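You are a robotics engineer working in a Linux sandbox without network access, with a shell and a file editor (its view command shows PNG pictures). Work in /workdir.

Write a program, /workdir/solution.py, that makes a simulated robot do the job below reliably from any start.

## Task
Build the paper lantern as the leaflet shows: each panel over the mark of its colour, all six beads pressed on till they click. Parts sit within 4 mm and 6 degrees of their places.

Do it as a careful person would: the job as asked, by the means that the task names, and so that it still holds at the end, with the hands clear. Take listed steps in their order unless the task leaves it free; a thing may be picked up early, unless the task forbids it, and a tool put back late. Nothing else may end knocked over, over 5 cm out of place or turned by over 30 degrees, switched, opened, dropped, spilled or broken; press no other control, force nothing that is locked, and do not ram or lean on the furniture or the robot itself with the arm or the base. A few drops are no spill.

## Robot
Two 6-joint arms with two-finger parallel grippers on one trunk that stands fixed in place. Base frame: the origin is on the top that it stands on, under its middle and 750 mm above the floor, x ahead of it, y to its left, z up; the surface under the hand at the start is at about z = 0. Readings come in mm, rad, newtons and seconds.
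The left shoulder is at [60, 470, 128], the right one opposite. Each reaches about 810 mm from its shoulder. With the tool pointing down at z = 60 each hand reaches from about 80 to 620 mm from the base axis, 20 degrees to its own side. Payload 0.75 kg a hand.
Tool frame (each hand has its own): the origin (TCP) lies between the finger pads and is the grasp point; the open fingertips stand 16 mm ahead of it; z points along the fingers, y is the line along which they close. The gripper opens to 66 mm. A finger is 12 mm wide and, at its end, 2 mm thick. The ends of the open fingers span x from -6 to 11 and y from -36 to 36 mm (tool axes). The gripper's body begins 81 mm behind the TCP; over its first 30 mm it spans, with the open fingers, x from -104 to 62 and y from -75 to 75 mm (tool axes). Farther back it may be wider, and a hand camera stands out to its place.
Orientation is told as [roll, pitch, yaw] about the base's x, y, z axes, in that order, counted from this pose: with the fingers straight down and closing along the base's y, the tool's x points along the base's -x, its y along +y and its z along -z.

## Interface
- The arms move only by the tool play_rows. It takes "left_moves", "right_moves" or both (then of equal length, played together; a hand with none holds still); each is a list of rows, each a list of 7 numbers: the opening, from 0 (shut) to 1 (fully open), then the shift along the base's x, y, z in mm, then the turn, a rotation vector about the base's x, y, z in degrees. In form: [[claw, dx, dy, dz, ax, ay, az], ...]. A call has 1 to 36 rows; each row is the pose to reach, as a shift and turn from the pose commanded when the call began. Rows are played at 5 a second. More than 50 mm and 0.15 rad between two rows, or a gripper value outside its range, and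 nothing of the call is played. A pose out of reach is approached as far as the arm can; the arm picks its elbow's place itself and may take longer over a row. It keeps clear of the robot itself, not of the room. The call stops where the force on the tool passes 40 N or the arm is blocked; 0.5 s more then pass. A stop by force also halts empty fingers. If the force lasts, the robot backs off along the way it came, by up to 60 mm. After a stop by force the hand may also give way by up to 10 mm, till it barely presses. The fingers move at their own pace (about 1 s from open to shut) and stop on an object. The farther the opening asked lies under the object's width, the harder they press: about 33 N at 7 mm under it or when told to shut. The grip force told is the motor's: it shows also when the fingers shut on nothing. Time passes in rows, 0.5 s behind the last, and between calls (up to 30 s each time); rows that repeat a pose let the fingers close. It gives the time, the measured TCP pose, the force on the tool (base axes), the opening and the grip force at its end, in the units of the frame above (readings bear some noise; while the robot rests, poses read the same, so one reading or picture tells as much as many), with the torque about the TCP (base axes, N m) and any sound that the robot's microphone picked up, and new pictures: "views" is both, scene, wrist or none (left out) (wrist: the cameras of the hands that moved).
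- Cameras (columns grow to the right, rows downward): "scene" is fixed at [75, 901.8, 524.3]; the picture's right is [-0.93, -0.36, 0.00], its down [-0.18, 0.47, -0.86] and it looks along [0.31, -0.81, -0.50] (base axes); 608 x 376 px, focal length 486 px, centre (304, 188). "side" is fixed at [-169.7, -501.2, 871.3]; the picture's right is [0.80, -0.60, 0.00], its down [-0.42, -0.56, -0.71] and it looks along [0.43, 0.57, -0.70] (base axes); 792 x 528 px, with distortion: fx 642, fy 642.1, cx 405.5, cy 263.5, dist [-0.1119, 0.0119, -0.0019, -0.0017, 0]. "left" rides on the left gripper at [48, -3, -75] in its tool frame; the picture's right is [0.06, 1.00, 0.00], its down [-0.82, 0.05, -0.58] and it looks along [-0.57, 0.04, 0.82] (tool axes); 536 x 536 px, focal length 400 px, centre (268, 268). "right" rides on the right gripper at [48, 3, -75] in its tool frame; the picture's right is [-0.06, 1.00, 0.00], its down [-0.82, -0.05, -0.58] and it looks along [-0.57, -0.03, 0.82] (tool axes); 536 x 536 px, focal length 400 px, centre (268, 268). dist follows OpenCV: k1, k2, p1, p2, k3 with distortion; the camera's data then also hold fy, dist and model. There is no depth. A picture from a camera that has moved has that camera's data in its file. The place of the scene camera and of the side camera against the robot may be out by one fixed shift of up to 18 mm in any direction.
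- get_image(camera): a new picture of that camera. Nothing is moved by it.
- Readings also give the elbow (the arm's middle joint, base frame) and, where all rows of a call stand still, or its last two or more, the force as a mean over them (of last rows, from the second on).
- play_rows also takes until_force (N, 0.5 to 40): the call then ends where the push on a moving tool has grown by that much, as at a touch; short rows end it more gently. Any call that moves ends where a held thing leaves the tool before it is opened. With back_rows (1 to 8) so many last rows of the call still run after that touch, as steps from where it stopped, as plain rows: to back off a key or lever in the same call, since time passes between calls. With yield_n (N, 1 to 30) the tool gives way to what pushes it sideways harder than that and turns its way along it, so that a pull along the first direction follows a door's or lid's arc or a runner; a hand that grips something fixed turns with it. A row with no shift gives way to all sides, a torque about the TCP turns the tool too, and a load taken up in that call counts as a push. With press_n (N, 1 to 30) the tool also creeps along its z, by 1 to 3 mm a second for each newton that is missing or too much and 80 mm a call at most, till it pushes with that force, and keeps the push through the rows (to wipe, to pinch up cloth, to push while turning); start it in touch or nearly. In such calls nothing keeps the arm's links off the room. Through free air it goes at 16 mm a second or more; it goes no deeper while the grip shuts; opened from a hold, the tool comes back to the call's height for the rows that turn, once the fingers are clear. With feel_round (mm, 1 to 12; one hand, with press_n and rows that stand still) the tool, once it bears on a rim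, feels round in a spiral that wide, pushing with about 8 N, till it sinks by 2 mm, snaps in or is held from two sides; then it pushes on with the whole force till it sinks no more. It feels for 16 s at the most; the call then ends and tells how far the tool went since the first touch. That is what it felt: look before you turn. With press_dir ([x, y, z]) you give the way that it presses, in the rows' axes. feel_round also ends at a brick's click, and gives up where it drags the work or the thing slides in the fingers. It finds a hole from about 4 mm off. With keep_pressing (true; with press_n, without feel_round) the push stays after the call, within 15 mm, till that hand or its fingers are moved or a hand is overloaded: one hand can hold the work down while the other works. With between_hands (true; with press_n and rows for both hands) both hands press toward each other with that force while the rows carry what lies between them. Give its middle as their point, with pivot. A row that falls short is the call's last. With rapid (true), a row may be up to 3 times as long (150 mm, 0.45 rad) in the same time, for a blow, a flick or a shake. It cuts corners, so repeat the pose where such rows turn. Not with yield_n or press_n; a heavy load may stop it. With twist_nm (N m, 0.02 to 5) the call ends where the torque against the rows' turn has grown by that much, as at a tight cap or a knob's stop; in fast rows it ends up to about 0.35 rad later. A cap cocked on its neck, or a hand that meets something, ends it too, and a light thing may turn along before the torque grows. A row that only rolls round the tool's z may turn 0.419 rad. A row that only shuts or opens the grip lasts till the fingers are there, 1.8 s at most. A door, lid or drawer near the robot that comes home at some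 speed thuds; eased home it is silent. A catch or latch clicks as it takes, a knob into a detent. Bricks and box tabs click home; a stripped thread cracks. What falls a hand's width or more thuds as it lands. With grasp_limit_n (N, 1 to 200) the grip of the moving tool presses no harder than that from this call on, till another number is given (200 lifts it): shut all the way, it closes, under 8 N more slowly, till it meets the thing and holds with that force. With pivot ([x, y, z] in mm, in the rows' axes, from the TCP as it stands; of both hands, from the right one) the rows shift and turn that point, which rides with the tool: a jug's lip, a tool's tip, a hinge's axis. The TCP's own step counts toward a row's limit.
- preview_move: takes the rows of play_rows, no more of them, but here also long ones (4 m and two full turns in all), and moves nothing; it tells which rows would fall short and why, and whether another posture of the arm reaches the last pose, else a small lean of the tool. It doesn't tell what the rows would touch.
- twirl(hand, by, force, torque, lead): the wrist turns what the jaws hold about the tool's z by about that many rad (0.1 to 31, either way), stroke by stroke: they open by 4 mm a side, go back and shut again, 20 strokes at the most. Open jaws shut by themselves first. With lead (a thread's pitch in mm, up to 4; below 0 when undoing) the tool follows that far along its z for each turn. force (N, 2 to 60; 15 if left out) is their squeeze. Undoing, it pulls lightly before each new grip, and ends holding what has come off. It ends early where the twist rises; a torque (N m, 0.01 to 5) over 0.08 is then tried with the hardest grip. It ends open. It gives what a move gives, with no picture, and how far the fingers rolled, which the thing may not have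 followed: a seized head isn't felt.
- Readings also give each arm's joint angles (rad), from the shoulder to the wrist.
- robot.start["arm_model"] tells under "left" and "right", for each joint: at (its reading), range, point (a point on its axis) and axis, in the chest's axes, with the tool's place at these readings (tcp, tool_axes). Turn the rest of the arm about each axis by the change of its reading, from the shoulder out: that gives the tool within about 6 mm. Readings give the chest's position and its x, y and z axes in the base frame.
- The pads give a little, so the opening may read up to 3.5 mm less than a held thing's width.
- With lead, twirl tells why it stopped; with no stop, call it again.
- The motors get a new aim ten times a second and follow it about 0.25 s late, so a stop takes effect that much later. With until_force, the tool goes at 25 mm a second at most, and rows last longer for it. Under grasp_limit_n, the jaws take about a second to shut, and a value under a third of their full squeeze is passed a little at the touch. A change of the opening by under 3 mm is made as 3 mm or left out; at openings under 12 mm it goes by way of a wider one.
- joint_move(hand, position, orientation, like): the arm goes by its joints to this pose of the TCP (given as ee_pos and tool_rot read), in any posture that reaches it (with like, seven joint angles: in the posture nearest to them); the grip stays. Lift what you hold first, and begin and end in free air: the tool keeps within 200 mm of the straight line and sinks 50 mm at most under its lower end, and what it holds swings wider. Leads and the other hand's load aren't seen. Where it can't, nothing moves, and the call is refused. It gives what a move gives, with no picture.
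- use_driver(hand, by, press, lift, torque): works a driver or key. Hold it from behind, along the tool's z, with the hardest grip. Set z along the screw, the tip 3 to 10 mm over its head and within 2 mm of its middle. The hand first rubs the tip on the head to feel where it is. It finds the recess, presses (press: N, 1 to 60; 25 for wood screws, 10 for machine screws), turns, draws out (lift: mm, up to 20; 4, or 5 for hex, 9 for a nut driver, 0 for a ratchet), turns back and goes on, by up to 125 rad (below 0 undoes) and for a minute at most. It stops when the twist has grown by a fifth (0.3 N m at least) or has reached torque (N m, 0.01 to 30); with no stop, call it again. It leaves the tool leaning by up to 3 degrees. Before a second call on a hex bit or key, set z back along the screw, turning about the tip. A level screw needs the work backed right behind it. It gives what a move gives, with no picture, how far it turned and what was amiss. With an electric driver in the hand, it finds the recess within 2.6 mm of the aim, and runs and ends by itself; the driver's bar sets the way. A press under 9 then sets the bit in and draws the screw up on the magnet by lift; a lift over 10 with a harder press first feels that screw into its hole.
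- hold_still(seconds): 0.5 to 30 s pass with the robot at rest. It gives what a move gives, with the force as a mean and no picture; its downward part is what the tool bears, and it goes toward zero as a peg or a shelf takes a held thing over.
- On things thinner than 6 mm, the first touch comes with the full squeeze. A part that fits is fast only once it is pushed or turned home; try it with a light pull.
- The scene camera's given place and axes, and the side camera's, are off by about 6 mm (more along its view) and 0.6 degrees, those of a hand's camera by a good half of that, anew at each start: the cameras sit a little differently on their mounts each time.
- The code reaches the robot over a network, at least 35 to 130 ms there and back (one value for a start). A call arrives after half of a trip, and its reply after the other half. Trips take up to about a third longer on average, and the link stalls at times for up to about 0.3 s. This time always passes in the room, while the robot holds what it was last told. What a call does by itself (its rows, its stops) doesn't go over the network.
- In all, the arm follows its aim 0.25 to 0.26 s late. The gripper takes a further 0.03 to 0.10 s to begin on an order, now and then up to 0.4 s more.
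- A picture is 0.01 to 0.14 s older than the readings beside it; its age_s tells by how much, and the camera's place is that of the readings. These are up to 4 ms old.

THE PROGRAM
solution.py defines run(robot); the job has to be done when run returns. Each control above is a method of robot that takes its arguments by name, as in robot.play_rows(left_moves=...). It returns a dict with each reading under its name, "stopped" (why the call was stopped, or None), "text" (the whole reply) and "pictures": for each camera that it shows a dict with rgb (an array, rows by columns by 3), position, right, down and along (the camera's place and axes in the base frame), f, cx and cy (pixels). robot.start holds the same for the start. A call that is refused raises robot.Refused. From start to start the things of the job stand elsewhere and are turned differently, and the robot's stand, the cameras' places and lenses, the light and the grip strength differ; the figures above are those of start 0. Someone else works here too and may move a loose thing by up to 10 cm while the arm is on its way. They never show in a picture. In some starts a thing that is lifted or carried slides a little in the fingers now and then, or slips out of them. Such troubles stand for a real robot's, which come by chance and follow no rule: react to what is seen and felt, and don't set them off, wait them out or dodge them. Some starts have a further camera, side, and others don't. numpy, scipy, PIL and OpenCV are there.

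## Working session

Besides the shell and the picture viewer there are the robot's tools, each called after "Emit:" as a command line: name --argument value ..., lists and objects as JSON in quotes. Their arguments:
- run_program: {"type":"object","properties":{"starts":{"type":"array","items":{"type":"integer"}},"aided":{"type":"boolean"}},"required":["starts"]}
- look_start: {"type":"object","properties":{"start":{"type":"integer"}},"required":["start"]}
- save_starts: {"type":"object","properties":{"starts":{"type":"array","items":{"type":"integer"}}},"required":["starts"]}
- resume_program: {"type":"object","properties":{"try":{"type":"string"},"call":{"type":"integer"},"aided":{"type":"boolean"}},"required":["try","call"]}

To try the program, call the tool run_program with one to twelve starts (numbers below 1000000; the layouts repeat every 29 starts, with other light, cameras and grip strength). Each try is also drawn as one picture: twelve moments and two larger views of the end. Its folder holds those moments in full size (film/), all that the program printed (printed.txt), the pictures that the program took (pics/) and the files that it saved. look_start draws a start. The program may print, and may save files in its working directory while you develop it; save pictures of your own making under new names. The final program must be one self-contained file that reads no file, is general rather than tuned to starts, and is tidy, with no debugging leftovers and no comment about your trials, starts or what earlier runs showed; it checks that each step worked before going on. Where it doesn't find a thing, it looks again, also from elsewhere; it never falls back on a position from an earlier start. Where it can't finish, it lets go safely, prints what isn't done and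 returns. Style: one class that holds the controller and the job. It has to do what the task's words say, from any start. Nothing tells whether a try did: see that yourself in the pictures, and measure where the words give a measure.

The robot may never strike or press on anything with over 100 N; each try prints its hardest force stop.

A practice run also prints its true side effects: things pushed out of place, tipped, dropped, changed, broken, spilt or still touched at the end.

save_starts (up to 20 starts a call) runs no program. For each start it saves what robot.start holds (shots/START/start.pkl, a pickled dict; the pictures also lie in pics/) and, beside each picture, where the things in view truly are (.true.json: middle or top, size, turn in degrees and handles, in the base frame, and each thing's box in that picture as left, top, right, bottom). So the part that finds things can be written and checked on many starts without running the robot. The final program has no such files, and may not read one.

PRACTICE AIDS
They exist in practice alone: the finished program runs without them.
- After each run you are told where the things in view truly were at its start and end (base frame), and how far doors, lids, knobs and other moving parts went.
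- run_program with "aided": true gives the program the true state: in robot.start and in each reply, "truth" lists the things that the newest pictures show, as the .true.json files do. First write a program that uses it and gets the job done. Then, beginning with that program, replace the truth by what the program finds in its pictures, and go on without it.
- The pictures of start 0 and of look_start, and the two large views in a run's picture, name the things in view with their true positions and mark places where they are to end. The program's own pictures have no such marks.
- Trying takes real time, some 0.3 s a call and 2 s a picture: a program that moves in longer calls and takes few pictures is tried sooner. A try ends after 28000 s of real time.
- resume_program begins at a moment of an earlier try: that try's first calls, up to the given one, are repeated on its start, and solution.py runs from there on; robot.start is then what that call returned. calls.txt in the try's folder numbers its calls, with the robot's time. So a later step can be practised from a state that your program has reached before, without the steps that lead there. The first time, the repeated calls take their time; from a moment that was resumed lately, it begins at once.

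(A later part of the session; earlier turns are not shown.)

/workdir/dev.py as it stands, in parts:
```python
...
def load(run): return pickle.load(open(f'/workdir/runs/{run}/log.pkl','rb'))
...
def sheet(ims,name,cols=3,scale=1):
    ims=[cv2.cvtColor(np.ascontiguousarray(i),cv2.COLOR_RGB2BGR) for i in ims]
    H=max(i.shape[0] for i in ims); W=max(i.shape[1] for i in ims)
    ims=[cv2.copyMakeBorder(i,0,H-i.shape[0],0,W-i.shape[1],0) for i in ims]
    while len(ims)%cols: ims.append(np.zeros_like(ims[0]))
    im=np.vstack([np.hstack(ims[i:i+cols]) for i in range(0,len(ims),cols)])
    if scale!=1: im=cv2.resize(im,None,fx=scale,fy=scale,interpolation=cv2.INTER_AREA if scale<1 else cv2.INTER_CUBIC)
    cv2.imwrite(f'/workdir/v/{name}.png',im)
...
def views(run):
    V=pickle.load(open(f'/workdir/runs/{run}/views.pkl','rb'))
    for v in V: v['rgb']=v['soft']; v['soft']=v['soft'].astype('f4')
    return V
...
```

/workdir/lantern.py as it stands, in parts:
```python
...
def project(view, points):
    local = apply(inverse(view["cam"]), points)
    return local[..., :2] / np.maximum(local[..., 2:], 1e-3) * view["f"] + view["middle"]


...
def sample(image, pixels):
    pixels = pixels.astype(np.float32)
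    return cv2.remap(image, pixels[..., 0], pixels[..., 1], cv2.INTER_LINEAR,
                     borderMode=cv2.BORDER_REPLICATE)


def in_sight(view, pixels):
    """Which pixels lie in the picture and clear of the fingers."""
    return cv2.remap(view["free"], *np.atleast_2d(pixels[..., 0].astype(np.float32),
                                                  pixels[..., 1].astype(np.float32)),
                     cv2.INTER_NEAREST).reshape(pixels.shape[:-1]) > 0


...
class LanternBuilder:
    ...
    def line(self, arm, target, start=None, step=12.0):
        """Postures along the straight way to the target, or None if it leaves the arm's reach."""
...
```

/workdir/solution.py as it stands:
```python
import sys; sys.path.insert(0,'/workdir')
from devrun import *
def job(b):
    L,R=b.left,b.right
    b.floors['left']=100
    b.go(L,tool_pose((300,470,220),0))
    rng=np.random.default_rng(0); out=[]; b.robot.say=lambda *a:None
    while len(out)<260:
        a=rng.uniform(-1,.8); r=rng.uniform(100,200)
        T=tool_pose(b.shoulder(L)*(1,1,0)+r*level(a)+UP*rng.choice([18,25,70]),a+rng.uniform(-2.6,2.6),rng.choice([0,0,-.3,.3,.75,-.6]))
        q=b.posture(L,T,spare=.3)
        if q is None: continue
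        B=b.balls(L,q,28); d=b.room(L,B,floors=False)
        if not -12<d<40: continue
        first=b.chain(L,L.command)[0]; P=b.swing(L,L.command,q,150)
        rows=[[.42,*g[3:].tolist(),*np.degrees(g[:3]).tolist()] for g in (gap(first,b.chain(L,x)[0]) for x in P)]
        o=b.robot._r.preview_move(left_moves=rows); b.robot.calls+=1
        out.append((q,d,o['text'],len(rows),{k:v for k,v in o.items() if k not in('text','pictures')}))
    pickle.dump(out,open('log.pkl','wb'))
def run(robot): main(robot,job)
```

```bash
cd /workdir; python3 -c "
import json,glob
d=json.load(open('shots/8/pics/000_scene.true.json'))
print(d.keys())
for t in d['things']: print(t)
" | cut -c1-300; cat t1.py; cat t2.py; cat t3.py; cat runs/013_start0/solution.py 2>/dev/null | head -80; ls runs/013_start0 runs/014_start8
```

```text
dict_keys(['time_s', 'things'])
{'name': 'lantern base', 'centre': [280.0, 165.0, 20.0], 'size': [204.0, 177.0, 40.0], 'yaw': -83.0, 'tilt': 0, 'foot_top_z': [0.0, 40.0], 'box': [260, 186, 338, 228]}
{'name': 'bamboo post', 'centre': [470.0, 505.0, 90.0], 'size': [12.0, 12.0, 164.0], 'yaw': -90.0, 'tilt': 0, 'foot_top_z': [8.0, 172.0], 'box': [309, 224, 316, 293]}
{'name': 'bamboo post', 'centre': [470.0, 430.0, 90.0], 'size': [12.0, 12.0, 164.0], 'yaw': -90.0, 'tilt': 0, 'foot_top_z': [8.0, 172.0], 'box': [287, 208, 294, 274]}
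{'name': 'bamboo post', 'centre': [470.0, 355.0, 90.0], 'size': [12.0, 12.0, 164.0], 'yaw': -90.0, 'tilt': 0, 'foot_top_z': [8.0, 172.0], 'box': [268, 194, 275, 257]}
{'name': 'bamboo post', 'centre': [410.0, 505.0, 90.0], 'size': [12.0, 12.0, 164.0], 'yaw': -90.0, 'tilt': 0, 'foot_top_z': [8.0, 172.0], 'box': [334, 215, 343, 283]}
{'name': 'bamboo post', 'centre': [410.0, 430.0, 90.0], 'size': [12.0, 12.0, 164.0], 'yaw': -90.0, 'tilt': 0, 'foot_top_z': [8.0, 172.0], 'box': [313, 200, 320, 265]}
{'name': 'bamboo post', 'centre': [410.0, 355.0, 90.0], 'size': [12.0, 12.0, 164.0], 'yaw': -90.0, 'tilt': 0, 'foot_top_z': [8.0, 172.0], 'box': [293, 187, 299, 249]}
{'name': 'battery candle', 'centre': [256.0, 355.0, 42.0], 'size': [38.0, 37.0, 68.0], 'yaw': -167.0, 'tilt': 0, 'foot_top_z': [8.0, 76.0], 'box': [344, 211, 362, 241]}
{'name': 'lantern roof', 'centre': [181.0, -109.0, 30.0], 'size': [196.0, 170.0, 44.0], 'yaw': 174.0, 'tilt': 0, 'foot_top_z': [8.0, 52.0], 'box': [249, 153, 307, 180]}
{'name': 'red lantern panel', 'centre': [474.0, -77.0, 84.0], 'size': [61.0, 12.0, 152.0], 'yaw': -93.0, 'tilt': 1, 'foot_top_z': [8.0, 160.0], 'box': [182, 137, 197, 194]}
{'name': 'yellow lantern panel', 'centre': [428.0, -75.0, 84.0], 'size': [61.0, 12.0, 152.0], 'yaw': -93.0, 'tilt': 1, 'foot_top_z': [8.0, 160.0], 'box': [198, 135, 213, 190]}
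{'name': 'green lantern panel', 'centre': [383.0, -73.0, 84.0], 'size': [61.0, 12.0, 152.0], 'yaw': -93.0, 'tilt': 1, 'foot_top_z': [8.0, 160.0], 'box': [214, 132, 229, 189]}
{'name': 'red lantern panel', 'centre': [424.0, -165.0, 84.0], 'size': [61.0, 12.0, 152.0], 'yaw': -93.0, 'tilt': 1, 'foot_top_z': [8.0, 160.0], 'box': [187, 126, 202, 181]}
{'name': 'yellow lantern panel', 'centre': [378.0, -163.0, 84.0], 'size': [61.0, 12.0, 152.0], 'yaw': -93.0, 'tilt': 1, 'foot_top_z': [8.0, 160.0], 'box': [203, 124, 217, 177]}
{'name': 'green lantern panel', 'centre': [470.0, -167.0, 84.0], 'size': [61.0, 12.0, 152.0], 'yaw': -93.0, 'tilt': 1, 'foot_top_z': [8.0, 160.0], 'box': [171, 128, 186, 182]}
{'name': 'gold bead', 'centre': [316.0, 572.0, 9.0], 'size': [18.0, 18.0, 19.0], 'yaw': -57.0, 'tilt': 124, 'foot_top_z': [-6.0, 24.0], 'box': [392, 286, 402, 297]}
from dev import *
from lantern import *
import time
for st in (8,12,17,20,4):
    V=views('014_start%d'%st); b=state('014_start%d'%st)
    vs=[v for v in V if v.get('tag')=='posts']
    F=scan(vs,functools.partial(outline,SHAPES['post'],spacing=8),pose(None,(430,430,8)),(100,160)); G=[]
    for s,f in F[:14]:
        g,sh,n,_=fit_pose(vs,lambda e:outline(SHAPES['post'],e),f,(4,2),(.02,.02,.001,9,9,3)); G.append((sh,g))
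    out=[]
    for sh,g in sorted(G,key=lambda x:-x[0]):
        P=[p for p in b.parts if p.kind=='post']
        if all(np.linalg.norm(p.frame[:3,3]-g[:3,3])>20 for p in P):
            out.append(round(sh,2))
            if len(P)<6: b.parts+= [b.new_part('post',g),b.new_part('cup',g)]
    print(st,out)
    vs=[v for v in V if v.get('tag')=='board']
    for kind,r,z in (('bead',9,14),('candle',19,35)):
        print(' ',kind,[(p[:2].round().astype(int).tolist(),round(float(s),2)) for s,p in spots(vs,kind,np.array([310,450,z]),(220,260),r,b.hidden)[:8 if kind=='bead' else 4]])
from dev import *
from lantern import *
import time
G=[]
for r in ('018_start8','016_start17','017_start20'):
    V=views(r)
    for i in range(0,len(V),3):
        if not (r=='017_start20' and i>=12): G.append((r,i,V[i:i+3]))
for r,i,vs in G:
    kind=vs[0]['tag']; t=time.time()
    R,mid,model,axes=(9,9,bead_model,tipped_axes((1.5,10),(2.2,8),(2.8,3))) if kind=='bead' else (19,24,candle_model,tipped_axes((.26,4),(1.57,12)))
    c=meeting(vs,kind,vs[0]['spot'],R)
    F=[fit_pose(vs,model,pointing(a,c-mid*a),(12,8,5,3,2,2),(.3,.3,.3,9,9,9)) for a in axes]
    for f in F: f.score=f.share+(.2*hole_evidence(vs,f.frame) if kind=='bead' else 0)
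    F.sort(key=lambda f:-f.score); f=F[0]; nx=[x for x in F if x.frame[:3,2]@f.frame[:3,2]<.9][0]
    print(r,i,kind,c.round(1),apply(f.frame,(0,0,mid)).round(1),'tilt %.0f share %.2f score %.2f next %.2f (tilt %.0f) t%.1f'%(tilt_of(f.frame),f.share,f.score,nx.score,tilt_of(nx.frame),time.time()-t))
from dev import *
from lantern import *
O=load('019_start8'); b=state('019_start8'); L=b.left
bad=np.array(['body' in o[2] for o in O]); S=b.shoulder(L)
rows=[]
for o,x in zip(O,bad):
    q=o[0]; T,_,J=b.chain(L,q); B=placed_balls(hand_balls(28),T); r=np.hypot(*(B[:,:2]-S[:2]).T)-B[:,3]
    u=unit(J[2]-S); t=np.clip((B[:,:3]-S)@u,0,300); du=np.linalg.norm(B[:,:3]-S-t[:,None]*u,axis=1)-B[:,3]
    low=B[:,2]-B[:,3]<35; mid=(B[:,2]-B[:,3]<110)
    rows.append((x,r[low].min() if low.any() else 999,r[mid].min(),du.min(),np.hypot(*(T[:2,3]-S[:2])),T[2,3],np.degrees(np.arccos(-T[2,2])),q[2],q[4],q[5],np.linalg.norm(J[4]-S)))
R=np.array(rows)
np.set_printoptions(precision=1)
print('good min',R[~bad].min(0))
for k in (1,2,3,7,10):
    print(k,np.sort(R[~bad,k])[:6],np.sort(R[~bad,k])[-3:])
g=R[~bad].min(0); un=bad&(R[:,1]>=g[1])&(R[:,2]>=g[2])&(R[:,3]>=g[3]); print(un.sum()); print(R[un][:30])
import sys; sys.path.insert(0,'/workdir')
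from devrun import *
def job(b):
    L,R=b.left,b.right
    for p in b.parts: p.shape=SHAPES[p.kind]
    post=L.held
    hole=apply(b.base.frame,82*level(np.pi)+32*UP); hd=b.bearing(L,hole)
    def check():
        v=b.look(L); g,sh,n,_=b.fit(post,[v],slack=(.04,.04,.04,5,5,5)); L.hold=inverse(b.tool(L))@g; post.frame=g; b.note('hold',L.hold[:3,3],np.degrees(L.hold[:2,2]),sh,n); return v
    check()
    b.go(L,tool_pose(hole+UP*(135+15),hd)); v=check()
    g,sh,n,_=b.fit(b.base,[v],None,(4,2),(1e-4,1e-4,.01,3,3,.3),base_model(b.colours)); b.note('base',gap(b.base.frame,g)[3:],sh,n)
    hole=apply(g,82*level(np.pi)+32*UP)
    seat=yawed(yaw_of(post.frame),hole); G=seat@inverse(L.hold)
    b.note('settle',b.settle(L,shifted(G,UP*4),-UP,L.hold[:3,3]))
    for z in (-7,-14,-20,-26,-32):
        b.slide(L,shifted(G,UP*z),touching=True); b.note(z,post.frame[:3,3]-hole,b.reply['left_ft_force'],b.reply['left_torque'])
    check()
    b.slide(L,shifted(G,UP*-22),touching=True); b.note(post.frame[:3,3]-hole)
    b.grip(L,32); L.held=None; b.note(b.tool(L)[:3,3]-G[:3,3])
    b.slide(L,shifted(G,UP*60)); vs=[b.look(L)]
    vs+=[b.look_at(L,hole+UP*70,220,t,50) for t in (-50,40)]
    g,sh,n,_=b.fit(post,vs); b.note('post',g[:3,3]-hole,np.degrees(g[:2,2]),sh,n); post.frame=g
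    b.mark('one')
def run(robot): main(robot,job,'011_start0/lifted.pkl')
runs/013_start0:
calls.txt
dbg.txt
end.pkl
film
film.png
lantern_used.py
one.pkl
pics
printed.txt
solution.py
views.pkl

runs/014_start8:
calls.txt
dbg.txt
end.pkl
film
film.png
lantern_used.py
pics
printed.txt
solution.py
views.pkl
```

```bash
cd /workdir; cat runs/013_start0/dbg.txt | cut -c1-200; cat runs/014_start8/solution.py; cat > t4.py <<'E'
from dev import *
from lantern import *
ims=[]
for st in (8,12,17,20,4):
    V=views('014_start%d'%st)
    vs=[v for v in V if v.get('tag')=='board']
    acc=[]
    for v in vs:
        xs=np.arange(100,560,1.); ys=np.arange(700,230,-1.)
        P=np.stack(np.broadcast_arrays(xs[None],ys[:,None],8.),-1)
        u=project(v,P); im=sample(v['soft'],u); m=in_sight(v,u); im[~m]=np.nan; acc.append(im)
    im=np.nan_to_num(np.nanmedian(acc,0)).astype('u1')
    for x in range(100,560,50): cv2.putText(im,str(x),(x-100,10),0,.35,(0,255,255)); cv2.line(im,(x-100,0),(x-100,18),(0,255,255))
    for y in range(250,700,50): cv2.putText(im,str(y),(0,700-y),0,.35,(0,255,255)); cv2.line(im,(0,700-y),(30,700-y),(0,255,255))
    ims.append(im)
    print(st,np.mean([t['centre'] for t in {str(t['centre']):t for v in V for t in v['truth'] if 'post' in t['name']}.values()],0))
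sheet(ims,'a',3)
E
python3 t4.py 2>/dev/null
```

```text
[41 t56 v1] hold [ -3.36  -0.24 135.18] [1.43 0.48] 0.9 71
[43 t60 v2] hold [ -3.17  -0.17 134.83] [1.45 0.44] 0.85 67
[43 t60 v2] base [ 0.1   0.13 -0.07] 0.81 151
[48 t68 v2] settle 0.76
[49 t69 v2] -7 [-0.17  0.3  -6.18] [1.0, -0.5, 3.0] [0.05, 0.06, -0.05]
[50 t70 v2] -14 [ -0.65   0.52 -12.98] [0.5, -0.5, 2.7] [0.0, 0.02, -0.08]
[51 t71 v2] -20 [ -1.01   0.67 -19.07] [1.0, 0.6, 1.8] [0.03, 0.07, -0.08]
[52 t72 v2] -26 [ -0.52   0.41 -23.57] [0.7, -0.1, 8.7] [0.14, 0.13, -0.06]
[53 t73 v2] -32 [  2.6   -3.73 -23.87] [-1.0, 1.8, 20.3] [-0.02, 0.05, 0.05]
[54 t73 v3] hold [  0.44  -0.49 133.73] [-0.04  0.59] 0.77 46
[55 t74 v3] [ -2.59   2.15 -20.34]
[56 t76 v3] [  0.24  -1.   -21.55]
[62 t86 v6] post [ -0.75   0.15 -22.83] [ 0.18 -0.03] 0.81 286
[62 t86 v6] CHECKPOINT one
[62 t86 v6] CHECKPOINT end
import sys; sys.path.insert(0,'/workdir')
from devrun import *
def job(b):
    L,R=b.left,b.right
    for a in b.arms: b.send(a,[a.command]*2); b.look(a)
    def tag(v,t):
        if v: b.views[-1]['tag']=t
        else: b.note('NO VIEW',t)
        return v
    if b.tool(R)[1,3]>-200: b.go(R,tool_pose((250,-250,290),.8))
    else: b.slide(R,shifted(b.tool(R),UP*90),step=30)
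    c=np.array([260,160,20.])
    for d,t,s,r in ((400,0,15,0),(260,0,5,0),(250,60,25,40),(250,70,20,-30),(300,0,45,0),(250,-60,25,30),(260,-70,15,-50),(210,0,10,0)):
        v=tag(b.look_at(L,c,d,t,s,r),'base'); g=b.sight_base(v)
        if g: e=gap(g[0],b.base.frame); b.add_sighting(v,b.base,*g); c=apply(b.base.frame,(0,0,20)); b.note('base',e[3:]); b.floors['middle']=40
        else: b.note('no base')
    b.note(b.base.frame[:3,3],np.degrees(L.offsets),L.mount[:3,3])
    for d,t,s in((340,0,35),(330,45,35),(330,-45,35)): tag(b.look_at(L,(435,c[1]+265,80),d,t,s),'posts')
    for p,t in(((250,330,10),30),((270,450,10),0),((250,590,10),-30),((370,350,10),0),((370,540,10),0)): tag(b.look_at(L,p,350,t,12,rise=.2),'board')
    b.go(L,tool_pose((250,400,290),0))
    for d,t,s,r in ((300,0,45,0),(330,-25,45,40),(330,25,45,-40)):
        v=tag(b.look_at(R,c,d,t,s,r),'base'); g=v and b.sight_base(v)
        if g: e=gap(g[0],b.base.frame); b.add_sighting(v,b.base,*g); b.note('Rbase',e[3:])
        else: b.note('no base')
    m=np.array([225,c[1]-290,16])
    for d,t,s,r in ((380,0,12,0),(270,0,5,0),(270,60,20,40),(270,-50,25,-30),(270,-60,15,40),(280,10,40,0)):
        v=tag(b.look_at(R,m,d,t,s,r),'roof'); t0=time.process_time(); g=v and b.sight_roof(v,[b.roof.frame] if b.roof else find_roof(v,m*(1,1,0)+8*UP,(100,140)))
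        if g: e=gap(g[0],b.roof.frame); b.add_sighting(v,b.roof,*g); m=apply(b.roof.frame,(0,0,8)); b.note('roof',e[3:],time.process_time()-t0)
        else: b.note('no roof')
    b.note(b.roof.frame[:3,3],np.degrees(b.roof.frame[:2,2]),np.degrees(R.offsets),R.mount[:3,3])
    for d,t,s in((250,0,25),(250,-45,30),(250,40,30),(200,0,10)): tag(b.look_at(R,(428,c[1]-275,150),d,t,s),'panels')
def run(robot): main(robot,job)
8 [440. 430.  90.]
12 [440. 430.  90.]
17 [430.17 479.33  90.  ]
20 [440. 430.  90.]
4 [440. 380.  90.]
```

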